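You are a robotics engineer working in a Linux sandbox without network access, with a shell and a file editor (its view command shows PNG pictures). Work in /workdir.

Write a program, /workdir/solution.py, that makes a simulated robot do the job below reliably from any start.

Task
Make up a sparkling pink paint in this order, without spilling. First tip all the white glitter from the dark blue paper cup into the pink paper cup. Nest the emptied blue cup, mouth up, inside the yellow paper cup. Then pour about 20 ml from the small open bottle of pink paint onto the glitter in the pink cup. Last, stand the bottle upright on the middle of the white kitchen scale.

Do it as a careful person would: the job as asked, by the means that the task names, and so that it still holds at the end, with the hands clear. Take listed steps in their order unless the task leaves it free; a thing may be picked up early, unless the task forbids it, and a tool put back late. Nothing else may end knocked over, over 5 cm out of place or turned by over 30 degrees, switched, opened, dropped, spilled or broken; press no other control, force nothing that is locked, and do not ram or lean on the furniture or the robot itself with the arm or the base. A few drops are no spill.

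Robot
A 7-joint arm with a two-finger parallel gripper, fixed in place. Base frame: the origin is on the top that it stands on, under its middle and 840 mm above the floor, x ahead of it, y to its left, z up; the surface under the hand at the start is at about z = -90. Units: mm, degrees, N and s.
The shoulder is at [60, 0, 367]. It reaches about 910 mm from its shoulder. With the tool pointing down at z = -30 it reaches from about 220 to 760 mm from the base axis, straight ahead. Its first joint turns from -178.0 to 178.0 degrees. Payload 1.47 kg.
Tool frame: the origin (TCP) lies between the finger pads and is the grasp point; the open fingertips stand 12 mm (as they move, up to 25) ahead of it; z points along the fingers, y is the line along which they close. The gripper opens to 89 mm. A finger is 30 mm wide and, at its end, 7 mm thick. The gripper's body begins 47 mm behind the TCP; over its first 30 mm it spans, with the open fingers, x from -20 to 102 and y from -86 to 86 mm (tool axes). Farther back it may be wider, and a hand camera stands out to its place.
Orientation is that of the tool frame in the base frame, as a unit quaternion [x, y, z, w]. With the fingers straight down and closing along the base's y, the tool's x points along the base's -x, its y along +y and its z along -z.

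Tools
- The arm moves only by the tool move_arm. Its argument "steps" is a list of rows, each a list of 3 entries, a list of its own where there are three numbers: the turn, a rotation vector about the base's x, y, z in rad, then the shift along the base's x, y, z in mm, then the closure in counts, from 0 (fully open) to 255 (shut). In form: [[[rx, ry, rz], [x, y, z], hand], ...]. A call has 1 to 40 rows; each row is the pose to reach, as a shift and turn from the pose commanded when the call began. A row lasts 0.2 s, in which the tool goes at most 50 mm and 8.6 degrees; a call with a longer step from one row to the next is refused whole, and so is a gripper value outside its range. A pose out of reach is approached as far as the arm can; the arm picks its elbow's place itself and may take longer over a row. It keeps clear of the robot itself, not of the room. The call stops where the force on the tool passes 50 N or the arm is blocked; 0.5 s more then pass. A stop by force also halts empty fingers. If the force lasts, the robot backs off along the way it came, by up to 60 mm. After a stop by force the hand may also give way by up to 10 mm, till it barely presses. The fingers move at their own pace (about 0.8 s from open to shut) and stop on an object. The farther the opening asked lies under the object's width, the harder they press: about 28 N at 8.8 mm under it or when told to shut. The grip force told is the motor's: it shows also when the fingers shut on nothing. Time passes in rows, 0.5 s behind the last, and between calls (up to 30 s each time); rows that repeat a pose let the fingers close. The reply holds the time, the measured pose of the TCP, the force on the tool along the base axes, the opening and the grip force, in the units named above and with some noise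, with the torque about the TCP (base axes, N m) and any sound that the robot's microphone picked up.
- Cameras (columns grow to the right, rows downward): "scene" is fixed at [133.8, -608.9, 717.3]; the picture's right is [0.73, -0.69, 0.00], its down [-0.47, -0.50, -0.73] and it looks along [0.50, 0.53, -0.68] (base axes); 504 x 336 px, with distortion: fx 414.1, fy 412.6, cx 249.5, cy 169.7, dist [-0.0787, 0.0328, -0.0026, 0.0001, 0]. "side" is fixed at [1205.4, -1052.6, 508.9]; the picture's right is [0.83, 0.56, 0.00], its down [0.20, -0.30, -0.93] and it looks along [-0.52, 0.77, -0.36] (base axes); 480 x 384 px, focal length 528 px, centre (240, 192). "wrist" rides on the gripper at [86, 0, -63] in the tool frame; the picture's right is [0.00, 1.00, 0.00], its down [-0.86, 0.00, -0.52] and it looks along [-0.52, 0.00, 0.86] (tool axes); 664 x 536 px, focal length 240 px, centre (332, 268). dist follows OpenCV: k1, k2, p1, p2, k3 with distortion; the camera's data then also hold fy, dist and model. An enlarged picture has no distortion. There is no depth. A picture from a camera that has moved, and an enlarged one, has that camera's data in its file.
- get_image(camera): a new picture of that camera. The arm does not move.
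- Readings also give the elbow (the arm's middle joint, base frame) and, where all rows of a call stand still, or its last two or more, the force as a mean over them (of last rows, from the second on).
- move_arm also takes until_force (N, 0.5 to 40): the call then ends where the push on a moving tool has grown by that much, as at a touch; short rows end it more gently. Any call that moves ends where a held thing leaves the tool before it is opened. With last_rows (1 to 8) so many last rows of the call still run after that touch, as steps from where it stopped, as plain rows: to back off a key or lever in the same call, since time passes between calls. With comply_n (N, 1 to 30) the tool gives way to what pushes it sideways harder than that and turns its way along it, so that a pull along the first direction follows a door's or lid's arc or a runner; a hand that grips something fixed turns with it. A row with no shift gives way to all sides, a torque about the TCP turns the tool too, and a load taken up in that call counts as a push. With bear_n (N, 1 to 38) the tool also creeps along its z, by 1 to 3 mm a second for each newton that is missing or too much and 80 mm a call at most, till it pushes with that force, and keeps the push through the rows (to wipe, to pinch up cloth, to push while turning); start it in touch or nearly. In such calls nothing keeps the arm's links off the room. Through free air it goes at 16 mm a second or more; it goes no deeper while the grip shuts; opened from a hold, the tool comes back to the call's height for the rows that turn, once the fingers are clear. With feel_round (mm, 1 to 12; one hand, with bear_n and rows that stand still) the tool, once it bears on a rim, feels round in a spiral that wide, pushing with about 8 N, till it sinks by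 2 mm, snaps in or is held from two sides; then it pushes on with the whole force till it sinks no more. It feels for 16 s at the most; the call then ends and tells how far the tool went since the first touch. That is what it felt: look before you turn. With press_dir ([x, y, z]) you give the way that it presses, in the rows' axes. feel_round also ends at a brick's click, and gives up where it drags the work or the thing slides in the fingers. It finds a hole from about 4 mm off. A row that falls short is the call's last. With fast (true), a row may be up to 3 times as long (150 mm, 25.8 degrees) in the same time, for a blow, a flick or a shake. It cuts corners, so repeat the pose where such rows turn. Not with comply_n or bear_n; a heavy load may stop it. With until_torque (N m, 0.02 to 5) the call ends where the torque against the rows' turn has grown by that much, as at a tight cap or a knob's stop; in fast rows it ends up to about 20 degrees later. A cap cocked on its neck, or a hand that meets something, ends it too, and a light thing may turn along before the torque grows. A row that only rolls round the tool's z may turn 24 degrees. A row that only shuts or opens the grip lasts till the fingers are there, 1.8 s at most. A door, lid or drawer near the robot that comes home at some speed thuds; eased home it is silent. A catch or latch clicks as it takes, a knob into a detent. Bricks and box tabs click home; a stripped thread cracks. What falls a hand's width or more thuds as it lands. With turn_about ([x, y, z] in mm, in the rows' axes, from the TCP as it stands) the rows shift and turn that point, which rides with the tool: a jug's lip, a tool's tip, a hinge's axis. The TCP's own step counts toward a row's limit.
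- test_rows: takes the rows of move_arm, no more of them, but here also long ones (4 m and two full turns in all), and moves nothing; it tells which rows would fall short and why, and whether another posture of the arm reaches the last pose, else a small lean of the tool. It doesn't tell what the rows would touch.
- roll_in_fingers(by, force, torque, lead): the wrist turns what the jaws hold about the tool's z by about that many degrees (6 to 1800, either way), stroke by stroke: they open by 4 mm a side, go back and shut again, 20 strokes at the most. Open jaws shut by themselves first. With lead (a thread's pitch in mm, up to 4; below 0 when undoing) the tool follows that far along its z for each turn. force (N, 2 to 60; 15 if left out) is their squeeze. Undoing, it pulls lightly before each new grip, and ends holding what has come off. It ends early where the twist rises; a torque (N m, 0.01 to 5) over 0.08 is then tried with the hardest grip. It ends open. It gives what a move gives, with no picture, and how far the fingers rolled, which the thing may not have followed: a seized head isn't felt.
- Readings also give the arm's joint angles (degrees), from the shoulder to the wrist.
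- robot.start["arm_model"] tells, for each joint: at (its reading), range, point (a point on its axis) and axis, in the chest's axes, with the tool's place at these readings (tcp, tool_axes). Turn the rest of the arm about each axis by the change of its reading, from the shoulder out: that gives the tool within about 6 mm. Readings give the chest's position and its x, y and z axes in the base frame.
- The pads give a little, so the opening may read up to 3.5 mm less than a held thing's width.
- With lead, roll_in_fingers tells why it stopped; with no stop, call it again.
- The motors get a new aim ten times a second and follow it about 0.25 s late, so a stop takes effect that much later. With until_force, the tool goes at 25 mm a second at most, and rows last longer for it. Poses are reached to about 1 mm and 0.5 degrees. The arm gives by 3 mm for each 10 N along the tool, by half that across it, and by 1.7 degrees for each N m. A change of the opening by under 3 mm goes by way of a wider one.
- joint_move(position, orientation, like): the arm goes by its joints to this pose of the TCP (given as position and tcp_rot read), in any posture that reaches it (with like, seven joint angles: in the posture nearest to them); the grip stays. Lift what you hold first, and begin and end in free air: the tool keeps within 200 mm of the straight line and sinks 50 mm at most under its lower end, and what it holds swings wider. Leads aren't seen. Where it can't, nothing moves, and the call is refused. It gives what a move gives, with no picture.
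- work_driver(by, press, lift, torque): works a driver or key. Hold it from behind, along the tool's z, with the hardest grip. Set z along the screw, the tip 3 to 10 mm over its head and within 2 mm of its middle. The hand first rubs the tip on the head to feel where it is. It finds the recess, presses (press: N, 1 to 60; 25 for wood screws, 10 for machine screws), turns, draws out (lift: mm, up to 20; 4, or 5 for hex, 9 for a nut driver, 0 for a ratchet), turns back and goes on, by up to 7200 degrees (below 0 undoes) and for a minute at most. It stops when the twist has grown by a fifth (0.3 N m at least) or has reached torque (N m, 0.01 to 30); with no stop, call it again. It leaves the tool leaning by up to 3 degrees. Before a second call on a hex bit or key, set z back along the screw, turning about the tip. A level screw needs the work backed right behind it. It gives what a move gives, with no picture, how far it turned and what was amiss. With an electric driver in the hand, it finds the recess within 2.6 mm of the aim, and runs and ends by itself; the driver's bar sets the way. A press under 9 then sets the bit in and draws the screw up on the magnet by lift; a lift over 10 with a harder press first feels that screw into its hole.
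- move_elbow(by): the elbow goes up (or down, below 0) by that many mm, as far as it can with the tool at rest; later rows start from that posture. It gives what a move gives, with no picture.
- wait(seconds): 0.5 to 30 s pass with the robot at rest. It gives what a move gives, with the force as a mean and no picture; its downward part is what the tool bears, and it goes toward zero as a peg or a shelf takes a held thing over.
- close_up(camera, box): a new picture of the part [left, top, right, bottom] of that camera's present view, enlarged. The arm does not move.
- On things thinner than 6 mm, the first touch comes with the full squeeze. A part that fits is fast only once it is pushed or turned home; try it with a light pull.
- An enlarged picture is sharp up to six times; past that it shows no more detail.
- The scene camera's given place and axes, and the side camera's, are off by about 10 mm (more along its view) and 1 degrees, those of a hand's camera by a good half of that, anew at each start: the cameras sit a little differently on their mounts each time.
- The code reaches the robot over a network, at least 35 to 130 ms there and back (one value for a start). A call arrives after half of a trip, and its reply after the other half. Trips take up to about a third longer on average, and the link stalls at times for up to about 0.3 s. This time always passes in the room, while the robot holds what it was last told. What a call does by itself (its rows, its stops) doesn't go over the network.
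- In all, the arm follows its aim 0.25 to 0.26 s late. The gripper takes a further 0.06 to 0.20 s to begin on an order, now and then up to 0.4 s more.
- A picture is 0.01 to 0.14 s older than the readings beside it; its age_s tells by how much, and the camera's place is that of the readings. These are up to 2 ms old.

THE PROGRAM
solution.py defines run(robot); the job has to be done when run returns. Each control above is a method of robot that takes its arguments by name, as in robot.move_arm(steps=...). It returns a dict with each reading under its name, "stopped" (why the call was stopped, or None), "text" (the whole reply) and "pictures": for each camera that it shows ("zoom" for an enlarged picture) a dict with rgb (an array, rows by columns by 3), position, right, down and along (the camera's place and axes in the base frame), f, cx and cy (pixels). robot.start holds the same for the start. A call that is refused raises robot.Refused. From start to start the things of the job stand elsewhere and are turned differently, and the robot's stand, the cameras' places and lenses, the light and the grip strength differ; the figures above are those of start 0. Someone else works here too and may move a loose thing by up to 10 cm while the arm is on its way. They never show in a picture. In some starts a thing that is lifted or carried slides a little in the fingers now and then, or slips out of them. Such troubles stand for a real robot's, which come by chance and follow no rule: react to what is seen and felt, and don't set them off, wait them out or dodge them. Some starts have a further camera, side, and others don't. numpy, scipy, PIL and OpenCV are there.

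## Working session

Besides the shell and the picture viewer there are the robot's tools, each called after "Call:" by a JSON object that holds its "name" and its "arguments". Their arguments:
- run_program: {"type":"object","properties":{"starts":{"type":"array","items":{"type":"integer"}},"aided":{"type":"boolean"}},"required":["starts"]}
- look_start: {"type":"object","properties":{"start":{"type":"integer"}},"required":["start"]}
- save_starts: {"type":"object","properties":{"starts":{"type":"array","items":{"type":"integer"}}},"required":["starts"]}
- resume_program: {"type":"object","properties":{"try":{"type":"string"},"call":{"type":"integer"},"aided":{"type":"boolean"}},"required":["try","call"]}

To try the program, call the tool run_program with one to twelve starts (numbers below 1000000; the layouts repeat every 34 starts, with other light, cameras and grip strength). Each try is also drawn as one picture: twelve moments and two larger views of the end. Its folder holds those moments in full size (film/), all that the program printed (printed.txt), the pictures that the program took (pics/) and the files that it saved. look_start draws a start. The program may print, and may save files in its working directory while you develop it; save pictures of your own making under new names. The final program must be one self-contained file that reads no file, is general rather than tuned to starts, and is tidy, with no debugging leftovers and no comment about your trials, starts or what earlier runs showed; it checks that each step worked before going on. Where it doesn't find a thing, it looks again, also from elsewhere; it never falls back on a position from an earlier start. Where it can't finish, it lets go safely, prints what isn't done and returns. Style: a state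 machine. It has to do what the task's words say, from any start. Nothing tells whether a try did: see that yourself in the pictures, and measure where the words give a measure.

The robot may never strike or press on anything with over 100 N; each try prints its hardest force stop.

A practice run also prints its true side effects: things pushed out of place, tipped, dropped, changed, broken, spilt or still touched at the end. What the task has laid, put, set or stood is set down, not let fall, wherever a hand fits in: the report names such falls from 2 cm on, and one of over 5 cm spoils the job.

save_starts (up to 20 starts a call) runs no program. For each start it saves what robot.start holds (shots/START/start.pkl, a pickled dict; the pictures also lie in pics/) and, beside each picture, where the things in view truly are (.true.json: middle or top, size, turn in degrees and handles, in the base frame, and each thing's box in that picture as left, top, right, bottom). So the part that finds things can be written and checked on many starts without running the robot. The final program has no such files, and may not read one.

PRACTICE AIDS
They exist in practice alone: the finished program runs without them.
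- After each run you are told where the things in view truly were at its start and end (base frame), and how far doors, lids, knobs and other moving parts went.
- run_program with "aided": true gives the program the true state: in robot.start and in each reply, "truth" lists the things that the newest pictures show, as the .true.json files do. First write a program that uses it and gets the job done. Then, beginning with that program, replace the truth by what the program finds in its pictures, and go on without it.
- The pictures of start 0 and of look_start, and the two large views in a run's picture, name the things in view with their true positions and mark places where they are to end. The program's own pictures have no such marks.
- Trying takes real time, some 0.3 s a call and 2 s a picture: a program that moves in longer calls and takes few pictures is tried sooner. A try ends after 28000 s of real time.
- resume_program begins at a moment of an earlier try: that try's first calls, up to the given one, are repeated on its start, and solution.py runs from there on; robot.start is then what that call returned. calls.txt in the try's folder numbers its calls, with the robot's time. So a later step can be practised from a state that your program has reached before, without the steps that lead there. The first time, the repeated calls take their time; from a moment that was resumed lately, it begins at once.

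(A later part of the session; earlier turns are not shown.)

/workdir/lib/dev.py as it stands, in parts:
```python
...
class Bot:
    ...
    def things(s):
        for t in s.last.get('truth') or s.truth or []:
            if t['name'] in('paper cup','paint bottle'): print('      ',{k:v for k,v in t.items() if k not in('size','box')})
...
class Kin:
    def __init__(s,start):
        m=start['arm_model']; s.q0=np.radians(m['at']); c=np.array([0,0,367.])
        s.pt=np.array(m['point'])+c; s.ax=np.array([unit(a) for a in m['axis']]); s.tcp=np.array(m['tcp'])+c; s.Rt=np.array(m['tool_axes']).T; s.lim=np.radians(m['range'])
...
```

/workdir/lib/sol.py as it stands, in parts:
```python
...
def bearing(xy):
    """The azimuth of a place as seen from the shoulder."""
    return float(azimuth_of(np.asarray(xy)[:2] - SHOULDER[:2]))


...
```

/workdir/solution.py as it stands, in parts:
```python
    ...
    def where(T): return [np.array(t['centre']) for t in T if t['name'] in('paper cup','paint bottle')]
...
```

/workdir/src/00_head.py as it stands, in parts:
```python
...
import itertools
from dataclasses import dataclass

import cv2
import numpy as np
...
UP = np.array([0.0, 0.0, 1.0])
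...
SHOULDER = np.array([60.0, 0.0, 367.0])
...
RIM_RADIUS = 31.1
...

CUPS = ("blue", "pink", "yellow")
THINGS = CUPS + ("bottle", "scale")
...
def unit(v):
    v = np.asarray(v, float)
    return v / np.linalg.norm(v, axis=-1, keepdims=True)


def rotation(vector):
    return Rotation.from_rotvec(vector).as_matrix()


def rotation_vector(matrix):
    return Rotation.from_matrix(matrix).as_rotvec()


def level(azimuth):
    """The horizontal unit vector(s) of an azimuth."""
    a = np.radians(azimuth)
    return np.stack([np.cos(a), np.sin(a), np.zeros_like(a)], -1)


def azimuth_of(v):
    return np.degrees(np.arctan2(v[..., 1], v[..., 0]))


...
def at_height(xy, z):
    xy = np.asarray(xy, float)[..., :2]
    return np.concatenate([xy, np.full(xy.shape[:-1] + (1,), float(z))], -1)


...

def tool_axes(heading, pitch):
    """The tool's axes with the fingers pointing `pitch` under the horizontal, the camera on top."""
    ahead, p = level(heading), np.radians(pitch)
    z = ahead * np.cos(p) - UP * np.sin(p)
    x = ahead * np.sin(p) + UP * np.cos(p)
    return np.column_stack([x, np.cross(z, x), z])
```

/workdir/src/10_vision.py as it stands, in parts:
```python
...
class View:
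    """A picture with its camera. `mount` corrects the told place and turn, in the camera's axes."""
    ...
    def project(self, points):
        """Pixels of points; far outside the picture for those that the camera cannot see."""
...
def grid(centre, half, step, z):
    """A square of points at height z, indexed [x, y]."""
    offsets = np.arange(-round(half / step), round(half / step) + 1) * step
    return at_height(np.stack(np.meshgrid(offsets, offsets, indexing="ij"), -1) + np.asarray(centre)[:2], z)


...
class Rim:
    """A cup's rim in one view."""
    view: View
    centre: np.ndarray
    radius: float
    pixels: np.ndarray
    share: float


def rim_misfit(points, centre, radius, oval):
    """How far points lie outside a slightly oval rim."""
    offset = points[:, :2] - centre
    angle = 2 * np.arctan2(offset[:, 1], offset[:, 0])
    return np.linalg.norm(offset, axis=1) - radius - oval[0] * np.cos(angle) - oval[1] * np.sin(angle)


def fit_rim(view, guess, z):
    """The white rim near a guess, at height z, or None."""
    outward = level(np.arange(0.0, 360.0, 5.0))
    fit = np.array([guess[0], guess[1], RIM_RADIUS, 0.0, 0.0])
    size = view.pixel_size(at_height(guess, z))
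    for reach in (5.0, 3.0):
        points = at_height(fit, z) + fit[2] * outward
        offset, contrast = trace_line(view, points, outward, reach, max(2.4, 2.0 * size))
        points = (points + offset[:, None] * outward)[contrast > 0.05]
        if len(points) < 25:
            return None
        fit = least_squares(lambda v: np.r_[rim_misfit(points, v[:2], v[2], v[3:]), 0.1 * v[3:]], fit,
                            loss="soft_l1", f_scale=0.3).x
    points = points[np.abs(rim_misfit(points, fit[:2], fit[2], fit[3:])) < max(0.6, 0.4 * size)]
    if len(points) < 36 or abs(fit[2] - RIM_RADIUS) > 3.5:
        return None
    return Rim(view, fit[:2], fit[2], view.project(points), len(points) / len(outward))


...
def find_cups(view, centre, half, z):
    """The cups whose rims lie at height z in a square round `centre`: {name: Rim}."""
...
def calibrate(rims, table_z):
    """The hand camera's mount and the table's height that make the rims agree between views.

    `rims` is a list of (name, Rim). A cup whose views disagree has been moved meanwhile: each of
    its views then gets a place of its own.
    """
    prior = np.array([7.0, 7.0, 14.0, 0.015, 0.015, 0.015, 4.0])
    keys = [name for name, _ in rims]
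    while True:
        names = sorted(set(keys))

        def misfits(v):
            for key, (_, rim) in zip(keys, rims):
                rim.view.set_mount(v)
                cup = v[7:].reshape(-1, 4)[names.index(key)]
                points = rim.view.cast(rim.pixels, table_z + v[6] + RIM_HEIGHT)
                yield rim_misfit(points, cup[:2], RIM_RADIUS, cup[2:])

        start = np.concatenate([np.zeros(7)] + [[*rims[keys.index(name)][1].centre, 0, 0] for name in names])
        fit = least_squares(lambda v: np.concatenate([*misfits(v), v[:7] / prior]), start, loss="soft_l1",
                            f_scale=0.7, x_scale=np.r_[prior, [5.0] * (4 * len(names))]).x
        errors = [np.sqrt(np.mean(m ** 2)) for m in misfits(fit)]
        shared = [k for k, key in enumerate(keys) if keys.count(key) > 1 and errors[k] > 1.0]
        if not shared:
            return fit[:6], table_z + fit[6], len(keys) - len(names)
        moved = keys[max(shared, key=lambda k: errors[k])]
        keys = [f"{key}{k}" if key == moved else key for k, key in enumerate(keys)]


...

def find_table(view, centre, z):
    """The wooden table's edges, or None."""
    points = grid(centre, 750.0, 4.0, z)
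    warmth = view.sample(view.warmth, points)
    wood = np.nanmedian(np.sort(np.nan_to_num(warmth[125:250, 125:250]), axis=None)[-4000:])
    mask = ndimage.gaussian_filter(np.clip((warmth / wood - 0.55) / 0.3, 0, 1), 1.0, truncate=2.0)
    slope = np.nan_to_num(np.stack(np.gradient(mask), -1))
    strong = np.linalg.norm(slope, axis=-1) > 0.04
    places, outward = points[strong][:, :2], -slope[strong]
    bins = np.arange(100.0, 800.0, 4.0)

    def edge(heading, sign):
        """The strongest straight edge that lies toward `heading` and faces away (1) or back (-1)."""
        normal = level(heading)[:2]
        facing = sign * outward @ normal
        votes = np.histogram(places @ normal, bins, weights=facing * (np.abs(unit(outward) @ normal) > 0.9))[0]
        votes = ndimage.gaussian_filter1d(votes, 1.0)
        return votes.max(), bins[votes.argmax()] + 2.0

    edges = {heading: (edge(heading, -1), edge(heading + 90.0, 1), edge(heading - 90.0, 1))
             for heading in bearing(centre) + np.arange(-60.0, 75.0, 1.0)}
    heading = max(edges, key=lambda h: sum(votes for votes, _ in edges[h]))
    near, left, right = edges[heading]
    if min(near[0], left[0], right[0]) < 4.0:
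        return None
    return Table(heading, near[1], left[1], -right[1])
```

View /workdir/view/s.png

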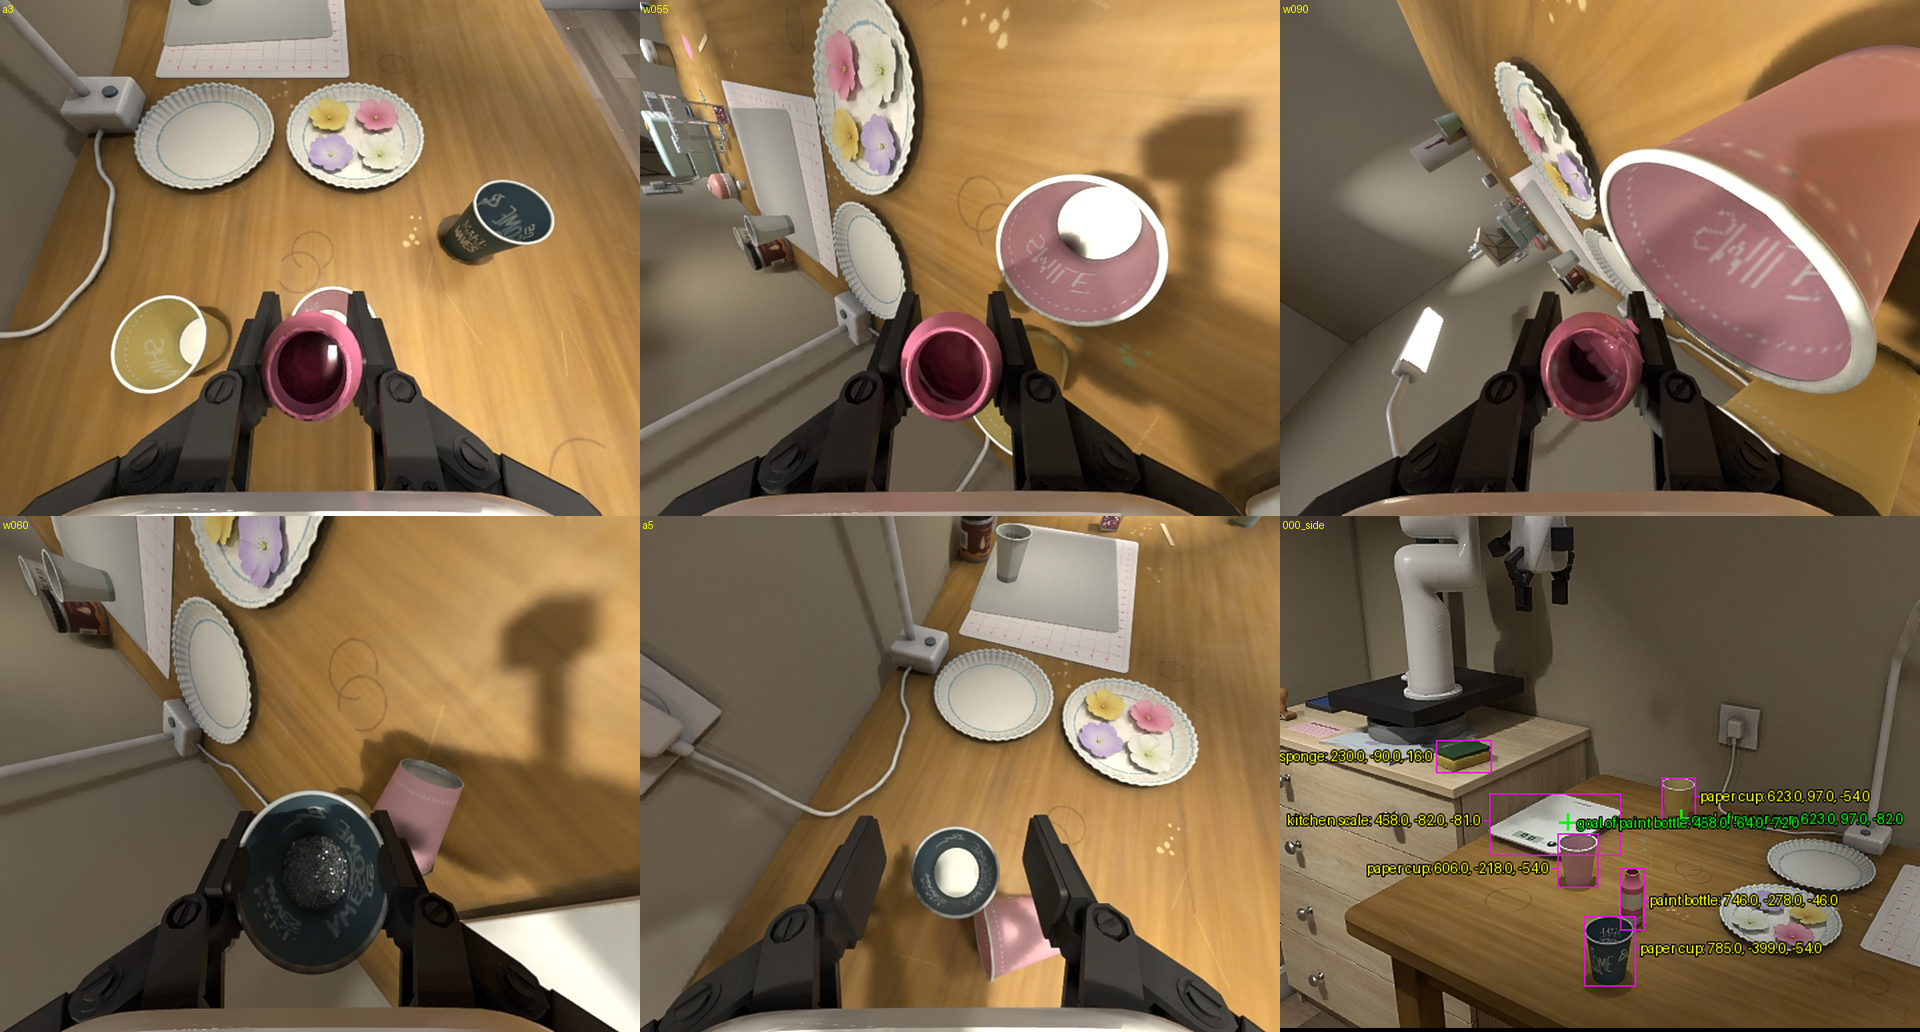

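```bash
cd /workdir; ls src; grep -n "stop\|STOP" runs/00[3-7]*/printed.txt | head; head -40 runs/007_start6/calls.txt
```

```text
00_head.py
10_vision.py
runs/003_start0/printed.txt:3:== start {'stopped': None, 't': 0.0, 'position': [451.9, -99.9, 342.5], 'tcp_rot': [0.0, 1.0, 0.0, 0.0], 'wrist_force': [-1.0, 0.0, -0.5], 'moment': [0.02, 0.03, 0.01], 'grip_width': 88.6, 'grasp_force': 0.1, 'joint angles': [-48.6, -15.4, 31.5, 127.9, 8.8, 65.6, 158.3], 'elbow': [58.7, 43.2, 660.4], 'chest position': [0.2, 0.0, 367.0], 'chest axes': [[1.0, 0.0, 0.0], [0.0, 1.0, 0.0], [0.0, 0.0, 1.0]], 'truth': [{'name': 'paper cup', 'centre': [785.0, -399.0, -54.0], 'size': [61.0, 61.0, 71.0], 'yaw': -55.0, 'tilt': 0, 'foot_top_z': [-90.0, -19.0]}, {'name': 'paper cup', 'centre': [606.0, -218.0, -54.0], 'size': [61.0, 61.0, 71.0], 'yaw': 152.0, 'tilt': 0, 'foot_top_z': [-90.0, -19.0]}, {'name': 'paper cup', 'centre': [623.0, 97.0, -54.0], 'size': [61.0, 61.0, 71.0], 'yaw': 125.0, 'tilt': 0, 'foot_top_z': [-90.0, -19.0]}, {'name': 'paint bottle', 'centre': [746.0, -278.0, -46.0], 'size': [34.0, 34.0, 88.0], 'yaw': 176.0, 'tilt': 0, 'foot_top_z': [-90.0, -2.0]}, {'name': 'kitchen scale pan', 'top': [458.0, -64.0, -72.0], 'size': [146.0, 140.0], 'yaw': 0.0}, {'name': 'sponge', 'centre': [230.0, -90.0, 16.0], 'corners': [[208.0, -41.0, 3.0], [193.0, -129.0, 3.0], [252.0, -139.0, 17.0], [267.0, -51.0, 29.0]], 'top_z': 32.0}, {'name': 'kitchen scale', 'centre': [458.0, -82.0, -81.0], 'size': [170.0, 220.0, 18.0], 'yaw': 0.0, 'tilt': 0, 'foot_top_z': [-90.0, -72.0]}, {'name': 'kitchen scale tare button', 'centre': [513.0, -168.0, -71.0], 'handles': [[513.0, -168.0, -69.0]], 'moves': 'slides', 'axis': [0.0, 0.0, -1.0], 'now': -0.0, 'shut_open': [0.0, 2.0]}]} ['scene', 'wrist', 'side']
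runs/003_start0/printed.txt:4:== move {'stopped': None, 't': 0.8, 'position': [462.1, -100.6, 342.3], 'tcp_rot': [0.0, 1.0, 0.0, -0.001], 'wrist_force': [-0.5, -0.1, 0.6], 'moment': [0.03, 0.01, 0.0], 'grip_width': 88.6, 'grasp_force': 0.1, 'joint angles': [-48.8, -13.1, 32.3, 126.0, 7.6, 65.4, 159.6], 'elbow': [65.1, 36.6, 662.8], "joints allow a turn about the tool's z of": [60.0, -340.0], 'chest position': [0.2, 0.0, 367.0], 'chest axes': [[1.0, 0.0, 0.0], [0.0, 1.0, 0.0], [0.0, 0.0, 1.0]]} []
runs/003_start0/printed.txt:70:== test {'stopped': None, 'would fall short': 'row 2 (row 2: the arm is stretched; short by 128.0 mm and 0.0 degrees; no clear posture reaches the last pose from here)', 'truth': [{'name': 'paper cup', 'centre': [785.0, -399.0, -54.0], 'size': [61.0, 61.0, 71.0], 'yaw': -55.0, 'tilt': 0, 'foot_top_z': [-90.0, -19.0]}, {'name': 'paper cup', 'centre': [606.0, -218.0, -54.0], 'size': [61.0, 61.0, 71.0], 'yaw': 152.0, 'tilt': 0, 'foot_top_z': [-90.0, -19.0]}, {'name': 'paper cup', 'centre': [623.0, 97.0, -54.0], 'size': [61.0, 61.0, 71.0], 'yaw': 125.0, 'tilt': 0, 'foot_top_z': [-90.0, -19.0]}, {'name': 'paint bottle', 'centre': [746.0, -278.0, -46.0], 'size': [34.0, 34.0, 88.0], 'yaw': 176.0, 'tilt': 0, 'foot_top_z': [-90.0, -2.0]}, {'name': 'kitchen scale pan', 'top': [458.0, -64.0, -72.0], 'size': [146.0, 140.0], 'yaw': 0.0}, {'name': 'sponge', 'centre': [230.0, -90.0, 16.0], 'corners': [[208.0, -41.0, 3.0], [193.0, -129.0, 3.0], [252.0, -139.0, 17.0], [267.0, -51.0, 29.0]], 'top_z': 32.0}, {'name': 'kitchen scale', 'centre': [458.0, -82.0, -81.0], 'size': [170.0, 220.0, 18.0], 'yaw': 0.0, 'tilt': 0, 'foot_top_z': [-90.0, -72.0]}, {'name': 'kitchen scale tare button', 'centre': [513.0, -168.0, -71.0], 'handles': [[513.0, -168.0, -69.0]], 'moves': 'slides',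 'axis': [0.0, 0.0, -1.0], 'now': -0.0, 'shut_open': [0.0, 2.0]}]} []
runs/003_start0/printed.txt:72:== img {'stopped': None, 'taken': ''} ['wrist']
runs/003_start0/printed.txt:74:== zoom {'stopped': None, '6.64 times; it has an f, cx and cy of its own': ''} ['zoom']
runs/005_start6/printed.txt:6:STOP stopped in row 1: the held thing left the tool; the commanded pose is now the measured one
runs/005_start6/printed.txt:7:lift         t=11.9 p=[723.3, -167.4, -29.6] err=[0. 0. 0.] aerr=0.0 F=[0.4, 0.9, 2.0] w=54.3 gf=8.4 q=[-14.1, 79.0, -0.1, 90.1, 0.1, -44.1, -0.1] stopped in row 1: the held thing left the tool; the commanded pose is now the measured one 
runs/005_start6/printed.txt:27:STOP stopped in row 4: the force on the tool changed by as much as was asked; the commanded pose now lies on the row's line, as far along as the tool got
runs/005_start6/printed.txt:28:touch        t=41.9 p=[620.0, 109.5, 5.8] err=[0. 0. 0.] aerr=0.0 F=[1.0, -0.9, 0.6] w=52.5 gf=2.7 q=[10.6, 67.2, -6.2, 119.0, -14.8, -62.3, 4.9] stopped in row 4: the force on the tool changed by as much as was asked; the commanded pose now lies on the row's line, as far along as the tool got 
runs/007_start6/printed.txt:13:STOP stopped in row 7: the force on the tool changed by as much as was asked; the commanded pose now lies on the row's line, as far along as the tool got
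1 3.1 s joint_move
2 3.2 s close_up
3 3.4 s close_up
4 5.8 s move_arm
5 7.7 s move_arm
6 9.2 s move_arm
7 10.6 s move_arm
8 11.6 s wait
9 12.7 s wait
10 13.7 s wait
11 15.9 s move_arm
12 15.9 s get_image
13 17.2 s wait
14 19.8 s move_arm
15 19.8 s get_image
16 21.1 s wait
17 22.1 s move_arm
18 24.1 s move_arm
19 24.1 s close_up
20 25.3 s wait
21 26.8 s move_arm
22 26.9 s close_up
23 28.0 s wait
24 33.6 s wait
25 34.6 s wait
26 35.8 s move_arm
27 36.8 s wait
28 39.0 s move_arm
29 40.0 s wait
30 45.9 s move_arm
31 48.4 s wait
32 49.5 s wait
33 50.7 s move_arm
34 53.2 s wait
35 54.3 s wait
36 55.7 s move_arm
37 58.2 s wait
38 59.3 s wait
39 59.3 s close_up
40 60.8 s move_arm
```

```bash
cd /workdir; cat > tools/t_first.py <<'EOF'
import sys,json,glob; sys.path.insert(0,'/workdir/lib')
import pickle, numpy as np, sol as S
np.set_printoptions(precision=0,suppress=True,linewidth=220)
for s in range(24):
    st=pickle.load(open(f'shots/{s}/start.pkl','rb'))
    T=[]
    for f in glob.glob(f'shots/{s}/pics/*.true.json'):
        t=json.load(open(f))['things']
        if len(t)>len(T): T=t
    P=np.array([t['centre'][:2] for t in T if t['name'] in('paper cup','paint bottle','kitchen scale')]); c=P.mean(0)
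    sc=st['pictures']['scene']; p=np.array(sc['position']); a=np.array(sc['along']); hit=p+a*(-90-p[2])/a[2]
    v=S.View(st['pictures']['wrist']); f=S.find_cups(v,st['position'],600,-19.5)
    yaw=[t['yaw'] for t in T if t['name']=='kitchen scale'][0]
    tb=S.find_table(v,c,-90)
    print(s,len(P),'centroid',c,'az %.0f'%S.bearing(c),'| scene hit',hit[:2],'%.0f'%S.bearing(hit),'| tcp',np.array(st['position']),'%.0f'%S.bearing(st['position']),list(f),'yaw',yaw,'q',np.array(st['joint angles']))
EOF
python tools/t_first.py
```

```text
0 5 centroid [ 644. -176.] az -17 | scene hit [724.  17.] 1 | tcp [ 452. -100.  342.] -14 ['yellow', 'blue', 'pink'] yaw 0.0 q [-49. -15.  32. 128.   9.  66. 158.]Traceback (most recent call last):
  File "/workdir/tools/t_first.py", line 13, in <module>
    yaw=[t['yaw'] for t in T if t['name']=='kitchen scale'][0]
        ~~~~~~~~~~~~~~~~~~~~~~~~~~~~~~~~~~~~~~~~~~~~~~~~~~~^^^
IndexError: list index out of range
```

```bash
cd /workdir; sed -i "s/yaw=\[t\['yaw'\] for t in T if t\['name'\]=='kitchen scale'\]\[0\]/yaw=[t['yaw'] for t in T if 'kitchen scale' in t['name'] and 'yaw' in t][:1]/" tools/t_first.py; python tools/t_first.py
```

```text
0 5 centroid [ 644. -176.] az -17 | scene hit [724.  17.] 1 | tcp [ 452. -100.  342.] -14 ['yellow', 'blue', 'pink'] yaw [0.0] q [-49. -15.  32. 128.   9.  66. 158.]
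1 4 centroid [ 326. -450.] az -59 | scene hit [ 398. -191.] -29 | tcp [ 100. -375.  355.] -84 ['pink', 'yellow', 'blue'] yaw [-45.0] q [-90. -19.   5. 131.   2.  68.  94.]
2 4 centroid [ 662. -194.] az -18 | scene hit [420.  60.] 9 | tcp [449.  48. 358.] 7 ['blue', 'yellow', 'pink'] yaw [0.0] q [  86.  -44.  -61.  126.  -38.   81. -140.]
3 5 centroid [515. 374.] az 39 | scene hit [283. 306.] 54 | tcp [400. 217. 340.] 33 ['pink', 'yellow', 'blue'] yaw [45.0] q [  53.  -14.  -19.  128.   -5.   65. -143.]
4 5 centroid [ 515. -170.] az -20 | scene hit [243.  74.] 22 | tcp [528. -82. 252.] -10 ['blue', 'yellow', 'pink'] yaw [0.0] q [ -86.   44.   88.  119.  -48.   68. -156.]
5 4 centroid [ 650. -256.] az -24 | scene hit [ 254. -293.] -57 | tcp [ 257. -386.  316.] -63 ['blue', 'yellow'] yaw [0.0] q [-66.  -6.   3. 126.   0.  60. 117.]
6 4 centroid [644. -94.] az -9 | scene hit [ 297. -148.] -32 | tcp [ 271. -336.  348.] -58 ['yellow', 'blue', 'pink'] yaw [0.0] q [-64. -15.   6. 129.   2.  66. 121.]
7 4 centroid [ 588. -289.] az -29 | scene hit [752. -84.] -7 | tcp [446. 125. 313.] 18 ['yellow', 'pink'] yaw [0.0] q [  94.  -33.  -66.  130.  -32.   69. -136.]
8 5 centroid [ 476. -247.] az -31 | scene hit [515. -55.] -7 | tcp [ 401. -232.  335.] -34 ['yellow', 'pink', 'blue'] yaw [0.0] q [-39. -11.   4. 128.   1.  64. 145.]
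9 5 centroid [ 570. -128.] az -14 | scene hit [643.  67.] 7 | tcp [542. -88. 278.] -10 ['yellow', 'pink', 'blue'] yaw [0.0] q [ 23.   8. -34. 117.   6.  56. 166.]
10 5 centroid [638. -92.] az -9 | scene hit [700. 122.] 11 | tcp [453.  95. 269.] 14 ['pink', 'yellow', 'blue'] yaw [0.0] q [  90.  -28.  -71.  134.  -31.   59. -142.]
11 5 centroid [594. 366.] az 34 | scene hit [220. 383.] 67 | tcp [461. -45. 289.] -6 ['blue', 'pink'] yaw [45.0] q [-94. -51.  72. 130.  49.  77. 134.]
12 4 centroid [529. 363.] az 38 | scene hit [345. 458.] 58 | tcp [159. 395. 327.] 76 ['pink', 'yellow', 'blue'] yaw [45.0] q [  69.  -12.    7.  129.    2.   62. -105.]
13 5 centroid [312. 647.] az 69 | scene hit [100. 551.] 86 | tcp [ 58. 378. 314.] 90 ['yellow', 'pink', 'blue'] yaw [90.0] q [ 84. -17.   6. 136.   2.  60. -91.]
14 4 centroid [245. 562.] az 72 | scene hit [-27. 427.] 101 | tcp [-118.  368.  332.] 116 ['yellow', 'blue'] yaw [90.0] q [110. -12.   6. 128.   1.  63. -65.]
15 4 centroid [292. 577.] az 68 | scene hit [197. 369.] 70 | tcp [-18. 466. 329.] 99 ['pink', 'yellow', 'blue'] yaw [90.0] q [ 94.   1.   5. 116.  -0.  63. -81.]
16 5 centroid [554. -57.] az -7 | scene hit [388. -39.] -7 | tcp [313. 235. 284.] 43 ['pink', 'yellow', 'blue'] yaw [0.0] q [  41.  -21.    2.  146.    1.   56. -138.]
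17 4 centroid [269. 702.] az 73 | scene hit [-119.  440.] 112 | tcp [478. 239. 263.] 30 [] yaw [90.0] q [   7.    7.   23.  120.   -3.   53. -148.]
18 4 centroid [634. -69.] az -7 | scene hit [749. 163.] 13 | tcp [444. 129. 334.] 19 ['pink', 'blue', 'yellow'] yaw [0.0] q [  95.  -35.  -65.  127.  -33.   73. -134.]
19 4 centroid [ 692. -236.] az -20 | scene hit [ 314. -305.] -50 | tcp [ 307. -423.  260.] -60 ['yellow', 'blue'] yaw [0.0] q [-55.   8.  -5. 119.   1.  53. 120.]
20 4 centroid [ 636. -249.] az -23 | scene hit [ 350. -240.] -40 | tcp [ 221. -296.  337.] -61 ['pink', 'blue'] yaw [0.0] q [-66. -26.   4. 140.   2.  66. 117.]
21 5 centroid [ 368. -522.] az -59 | scene hit [ 592. -382.] -36 | tcp [ 434. -296.  255.] -38 ['yellow', 'pink'] yaw [-45.0] q [-24.   6. -15. 122.   2.  52. 140.]
22 5 centroid [ 604. -167.] az -17 | scene hit [ 491. -105.] -14 | tcp [ 484. -196.  257.] -25 ['pink', 'blue', 'yellow'] yaw [0.0] q [-17.   4.  -8. 124.   1.  52. 154.]
23 5 centroid [467. 349.] az 41 | scene hit [246. 390.] 65 | tcp [179. 332. 267.] 70 ['pink', 'yellow'] yaw [45.0] q [  64.  -18.    7.  146.    3.   52. -112.]
```

```bash
cd /workdir; python - <<'EOF'
import re
h=open('src/00_head.py').read()
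h=h.replace('from dataclasses import dataclass\n','from dataclasses import dataclass\nfrom enum import Enum, auto\n')
h=h.rstrip('\n')+'''


def pose(position, axes=np.eye(3)):
    """The 4x4 matrices of positions and axes."""
    position, axes = np.asarray(position, float), np.asarray(axes, float)
    matrix = np.zeros(np.broadcast_shapes(position.shape[:-1], axes.shape[:-2]) + (4, 4))
    matrix[..., :3, :3], matrix[..., :3, 3], matrix[..., 3, 3] = axes, position, 1.0
    return matrix


def placed(frame, points):
    """Points given in a frame (or in each of many), in the axes that the frame is given in."""
    return np.asarray(points, float) @ np.swapaxes(frame[..., :3, :3], -1, -2) + frame[..., None, :3, 3]


def shifted(frame, by):
    return pose(frame[..., :3, 3] + by, frame[..., :3, :3])


def yawed(degrees):
    return rotation(np.radians(degrees)[..., None] * UP)


def standing(foot, heading):
    """The pose of an upright vessel: its origin is the middle of its foot, and z is its axis."""
    return pose(foot, yawed(np.float64(heading)))


def between(start, end, step, turn):
    """Poses after `start` up to `end`, at most `step` and `turn` apart, on an arc round the shoulder."""
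    a, b = start[..., :3, 3] - SHOULDER, end[..., :3, 3] - SHOULDER
    swing = (azimuth_of(b) - azimuth_of(a) + 180.0) % 360.0 - 180.0
    b = np.einsum("...ij,...j->...i", yawed(-swing), b)
    twist = rotation_vector(end[..., :3, :3] @ np.swapaxes(start[..., :3, :3], -1, -2))
    outer = np.maximum(np.linalg.norm(a[..., :2], axis=-1), np.linalg.norm(b[..., :2], axis=-1))
    length = np.hypot(np.linalg.norm(b - a, axis=-1), np.radians(swing) * outer)
    count = int(np.ceil(max(length.max() / step, np.degrees(np.linalg.norm(twist, axis=-1)).max() / turn, 1)))
    return [pose(SHOULDER + np.einsum("...ij,...j->...i", yawed(swing * t), a + (b - a) * t),
                 rotation(twist * t) @ start[..., :3, :3]) for t in np.arange(1, count + 1) / count]


def along_route(start, route, step, turn):
    """The poses from `start` through a list of waypoints."""
    return [point for a, b in zip([start, *route], route) for point in between(a, b, step, turn)]


'''
open('src/00_head.py','w').write(h)
v=open('src/10_vision.py').read()
v=v.replace('''def find_table(view, centre, z):
    """The wooden table's edges, or None."""
    points = grid(centre, 750.0, 4.0, z)''','''def find_table(view, things, z):
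    """The edges of the wooden table on which the things stand, or None."""
    centre = np.mean(things, 0)
    points = grid(centre, 750.0, 4.0, z)''')
v=v.replace('''        """The strongest straight edge that lies toward `heading` and faces away (1) or back (-1)."""''','''        """The strongest straight edge toward `heading`: beyond the things (1) or before them (-1)."""''')
v=v.replace('''        votes = ndimage.gaussian_filter1d(votes, 1.0)
''','''        votes = ndimage.gaussian_filter1d(votes, 1.0) * (sign * bins[1:] > np.max(sign * things[:, :2] @ normal))
''')
v=v.replace('''                yield rim_misfit(points, cup[:2], RIM_RADIUS, cup[2:])
''','''                yield rim_misfit(points, cup[:2], RIM_RADIUS, cup[2:]) / rim.pixel_size
''')
v=v.replace('''    pixels: np.ndarray
    share: float
''','''    pixels: np.ndarray
    pixel_size: float
    share: float
''').replace('view.project(points), len(points) / len(outward))','view.project(points), size, len(points) / len(outward))')
v=v.replace('prior = np.array([7.0, 7.0, 14.0, 0.015, 0.015, 0.015, 4.0])','prior = np.array([7.0, 7.0, 14.0, 0.015, 0.015, 0.015, 1.0])')
open('src/10_vision.py','w').write(v)
EOF
cat > src/20_arm.py <<'EOF'

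# ----------------------------------------------------------------------------- the arm

class Trouble(Exception):
    """A step cannot go on as planned."""


class Arm:
    """The robot's arm and hand. `aim` is the pose last commanded, `pose` the one last measured."""

    def __init__(self, robot):
        self.robot, self.closure = robot, OPEN
        self.note(robot.start)
        self.aim = self.pose

    def note(self, reading):
        self.pose = pose(reading["position"], Rotation.from_quat(reading["tcp_rot"]).as_matrix())
        self.joints = np.radians(reading["joint angles"])
        self.width = reading["grip_width"]

    def run(self, poses, closures=None, **options):
        """Goes through the poses, a row each. Tells whether it ended at a touch that was asked for."""
        closures = [self.closure] * len(poses) if closures is None else closures
        for first in range(0, len(poses), MAX_ROWS):
            part = list(zip(poses, closures))[first:first + MAX_ROWS]
            rows = [[rotation_vector(to[:3, :3] @ self.aim[:3, :3].T).tolist(),
                     (to[:3, 3] - self.aim[:3, 3]).tolist(), int(closure)] for to, closure in part]
            reply = self.robot.move_arm(steps=rows, **options)
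            self.note(reply)
            self.aim, self.closure = part[-1]
            if reply["stopped"]:
                self.aim = self.pose
                if "as was asked" in reply["stopped"]:
                    return True
                raise Trouble(reply["stopped"])
        return False

    def move(self, route, step=45.0, turn=8.0, **options):
        return self.run(along_route(self.aim, route, step, turn), **options)

    def set_fingers(self, *closures):
        self.run([self.aim] * len(closures), closures)

    def wait(self, seconds):
        self.note(self.robot.wait(seconds=seconds))

    def straighten(self, to):
        """Goes to a pose by the joints, ending with the elbow up and the wrist untwisted."""
        like = [bearing(to[:3, 3]), 0.0, 0.0, 100.0, 0.0, 50.0, 0.0]
        reply = self.robot.joint_move(position=to[:3, 3].tolist(), like=like,
                                      orientation=Rotation.from_matrix(to[:3, :3]).as_quat().tolist())
        self.note(reply)
        self.aim = self.pose if reply["stopped"] else to
        if reply["stopped"]:
            raise Trouble(reply["stopped"])


class Kinematics:
    """The arm's model, worked for many postures at once."""

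    def __init__(self, start):
        model = start["arm_model"]
        chest = pose(start["chest position"], np.transpose(start["chest axes"]))
        self.rest, self.limits = np.radians(model["at"]), np.radians(model["range"])
        self.points = placed(chest, model["point"])
        self.axes = unit(model["axis"]) @ chest[:3, :3].T
        self.tool = chest @ pose(model["tcp"], np.transpose(model["tool_axes"]))

    def forward(self, joints):
        """The tool's poses, and the points and axes of the joints."""
        frame, points, axes = pose(np.zeros((len(joints), 3))), [], []
        for point, axis, angle in zip(self.points, self.axes, (joints - self.rest).T):
            points.append(frame[:, :3, :3] @ point + frame[:, :3, 3])
            axes.append(frame[:, :3, :3] @ axis)
            turn = rotation(angle[:, None] * axis)
            frame = frame @ pose(point - turn @ point, turn)
        return frame @ self.tool, np.stack(points, 1), np.stack(axes, 1)

    def follow(self, joints, path):
        """For each pose of a path: the joints that reach it by the least turning, their points, the miss."""
        lever, steps = 300.0, []
        for target in path:
            for final in (False, False, False, True):
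                tool, points, axes = self.forward(joints)
                miss = np.concatenate([target[:, :3, 3] - tool[:, :3, 3], lever * rotation_vector(
                    target[:, :3, :3] @ np.swapaxes(tool[:, :3, :3], 1, 2))], 1)
                if final:
                    steps.append((joints, points, np.linalg.norm(miss, axis=1)))
                    break
                effect = np.concatenate([np.cross(axes, tool[:, None, :3, 3] - points), lever * axes], 2)
                push = np.linalg.solve(np.swapaxes(effect, 1, 2) @ effect + 25.0 * np.eye(6), miss[..., None])
                joints = joints + np.clip((effect @ push)[..., 0], -0.3, 0.3)
        return map(np.array, zip(*steps))


# ----------------------------------------------------------------------------- choosing motions

@dataclass
class Thing:
    """A thing on the table, as an upright cylinder."""
    foot: np.ndarray
    radius: float
    height: float

    @property
    def top(self):
        return self.foot + self.height * UP


def hand_spheres(width):
    """Spheres (x, y, z, radius) in the tool frame that cover the hand at an opening."""
    tip, pad = np.interp(width, [30.0, 51.0, 89.0], [25.0, 22.5, 12.0]), width / 2
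    side = [(11, pad + 3.5, tip - 4, 5.5), (-11, pad + 3.5, tip - 4, 5.5), (11, pad + 3.5, tip - 28, 5.5),
            (-11, pad + 3.5, tip - 28, 5.5), (0, pad + 8, tip - 24, 11), (0, pad + 13, tip - 45, 16),
            (0, 43 + 0.27 * width, -65, 20), (0, 20, -100, 42)]
    middle = [(92, 0, -73, 26), (60, 0, -110, 25), (0, 0, -150, 48), (0, 0, -200, 46), (0, 0, -250, 46)]
    return np.array(side + [(x, -y, z, r) for x, y, z, r in side] + middle)


def distance_outside(*gaps):
    """The distance from the corner between faces, given the gaps to each face."""
    gaps = np.stack(np.broadcast_arrays(*gaps))
    return np.linalg.norm(np.maximum(gaps, 0), axis=0) + np.minimum(gaps.max(0), 0)


class Planner:
    """Rates routes by how well the arm can follow them and how clear it stays of the room."""

    def __init__(self, arm, room):
        self.arm, self.room, self.kinematics = arm, room, Kinematics(arm.robot.start)

    def clearance(self, points, spared):
        """The distance from points to the nearest obstacle."""
        room, heights = self.room, points[..., 2]
        distance = heights - room.table_z
        if room.table:
            ahead, left = points @ level(room.table.heading), points @ level(room.table.heading + 90.0)
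            distance = np.minimum(distance, room.table.left + WALL_GAP - left)
            distance = np.minimum(distance, distance_outside(ahead - room.table.near + STAND_GAP, heights - STAND_TOP))
        obstacles = [thing for name, thing in room.things.items() if name not in spared]
        for thing in obstacles + [Thing(at_height(SHOULDER, 0.0), *size) for size in ROBOT_BASE]:
            radial = np.linalg.norm(points[..., :2] - thing.foot[:2], axis=-1)
            distance = np.minimum(distance, distance_outside(radial - thing.radius, heights - thing.top[2]))
        return distance

    def costs(self, routes, width, load=(), spared=()):
        """A cost for each route from the present posture; infinite where it is out of reach or hits."""
        routes = np.swapaxes(np.array(routes), 0, 1)
        path = np.array(along_route(np.broadcast_to(self.arm.aim, routes[0].shape), routes, 50.0, 12.0))
        joints, links, miss = self.kinematics.follow(np.tile(self.arm.joints, (path.shape[1], 1)), path)
        spheres = np.array([*hand_spheres(width), *[(*point, 0.0) for point in load]])
        elbow, wrist = links[:, :, 3], links[:, :, 5]
        points = np.concatenate([placed(path, spheres[:, :3]), np.stack([elbow, (elbow + wrist) / 2, wrist], 2)], 2)
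        radii = np.r_[spheres[:, 3], 80.0, 60.0, 75.0]
        clearance = (self.clearance(points, spared) - radii).min(0)
        wanted = np.where(radii > 12.0, 30.0, 14.0)
        low, high = self.kinematics.limits.T
        slack = np.degrees(np.minimum(joints - low, high - joints)).min((0, 2))
        speed = np.degrees(np.abs(np.diff(joints, axis=0, prepend=joints[:1]))).max((0, 2))
        cost = (10.0 * np.maximum(1 - clearance / wanted, 0).max(1) ** 2 + 5.0 * np.maximum(1 - slack / 15.0, 0) ** 2
                + np.maximum(speed / 20.0 - 1, 0))
        return np.where((clearance.min(1) > 2.0) & (slack > 2.0) & (miss.max(0) < 2.0), cost, np.inf)

    def choose(self, options, purpose, width, load=(), spared=()):
        """Of options (dislike, route, ...), the one whose dislike and cost add up to the least."""
        costs = self.costs([option[1] for option in options], width, load, spared)
        costs += [option[0] for option in options]
        if not np.isfinite(costs.min()):
            raise Trouble(f"there is no clear way to {purpose}")
        return (costs.min(), *options[costs.argmin()][1:])


EOF
python - <<'EOF'
h=open('/workdir/src/00_head.py').read()
h=h.replace('''CUPS = ("blue"''','''WALL_GAP = 10.0            # free room beyond the table's edge on the wall's side
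STAND_GAP = 45.0           # free room between the table and the robot's stand
STAND_TOP = 35.0           # the stand with what lies on it
ROBOT_BASE = ((200.0, 100.0), (70.0, 450.0))   # radius and height of the base plate and the column

MAX_ROWS = 40
OPEN = 0
CAMERA = np.array([86.0, 0.0, -63.0])          # in the tool frame

CUPS = ("blue"''')
open('/workdir/src/00_head.py','w').write(h)
EOF
python -c "import scipy,numpy,sys;print(scipy.__version__,numpy.__version__,sys.version)"
```

```text
1.16.1 2.3.5 3.13.15 (main, Aug  5 2026, 12:25:43) [GCC 15.3.0]
```

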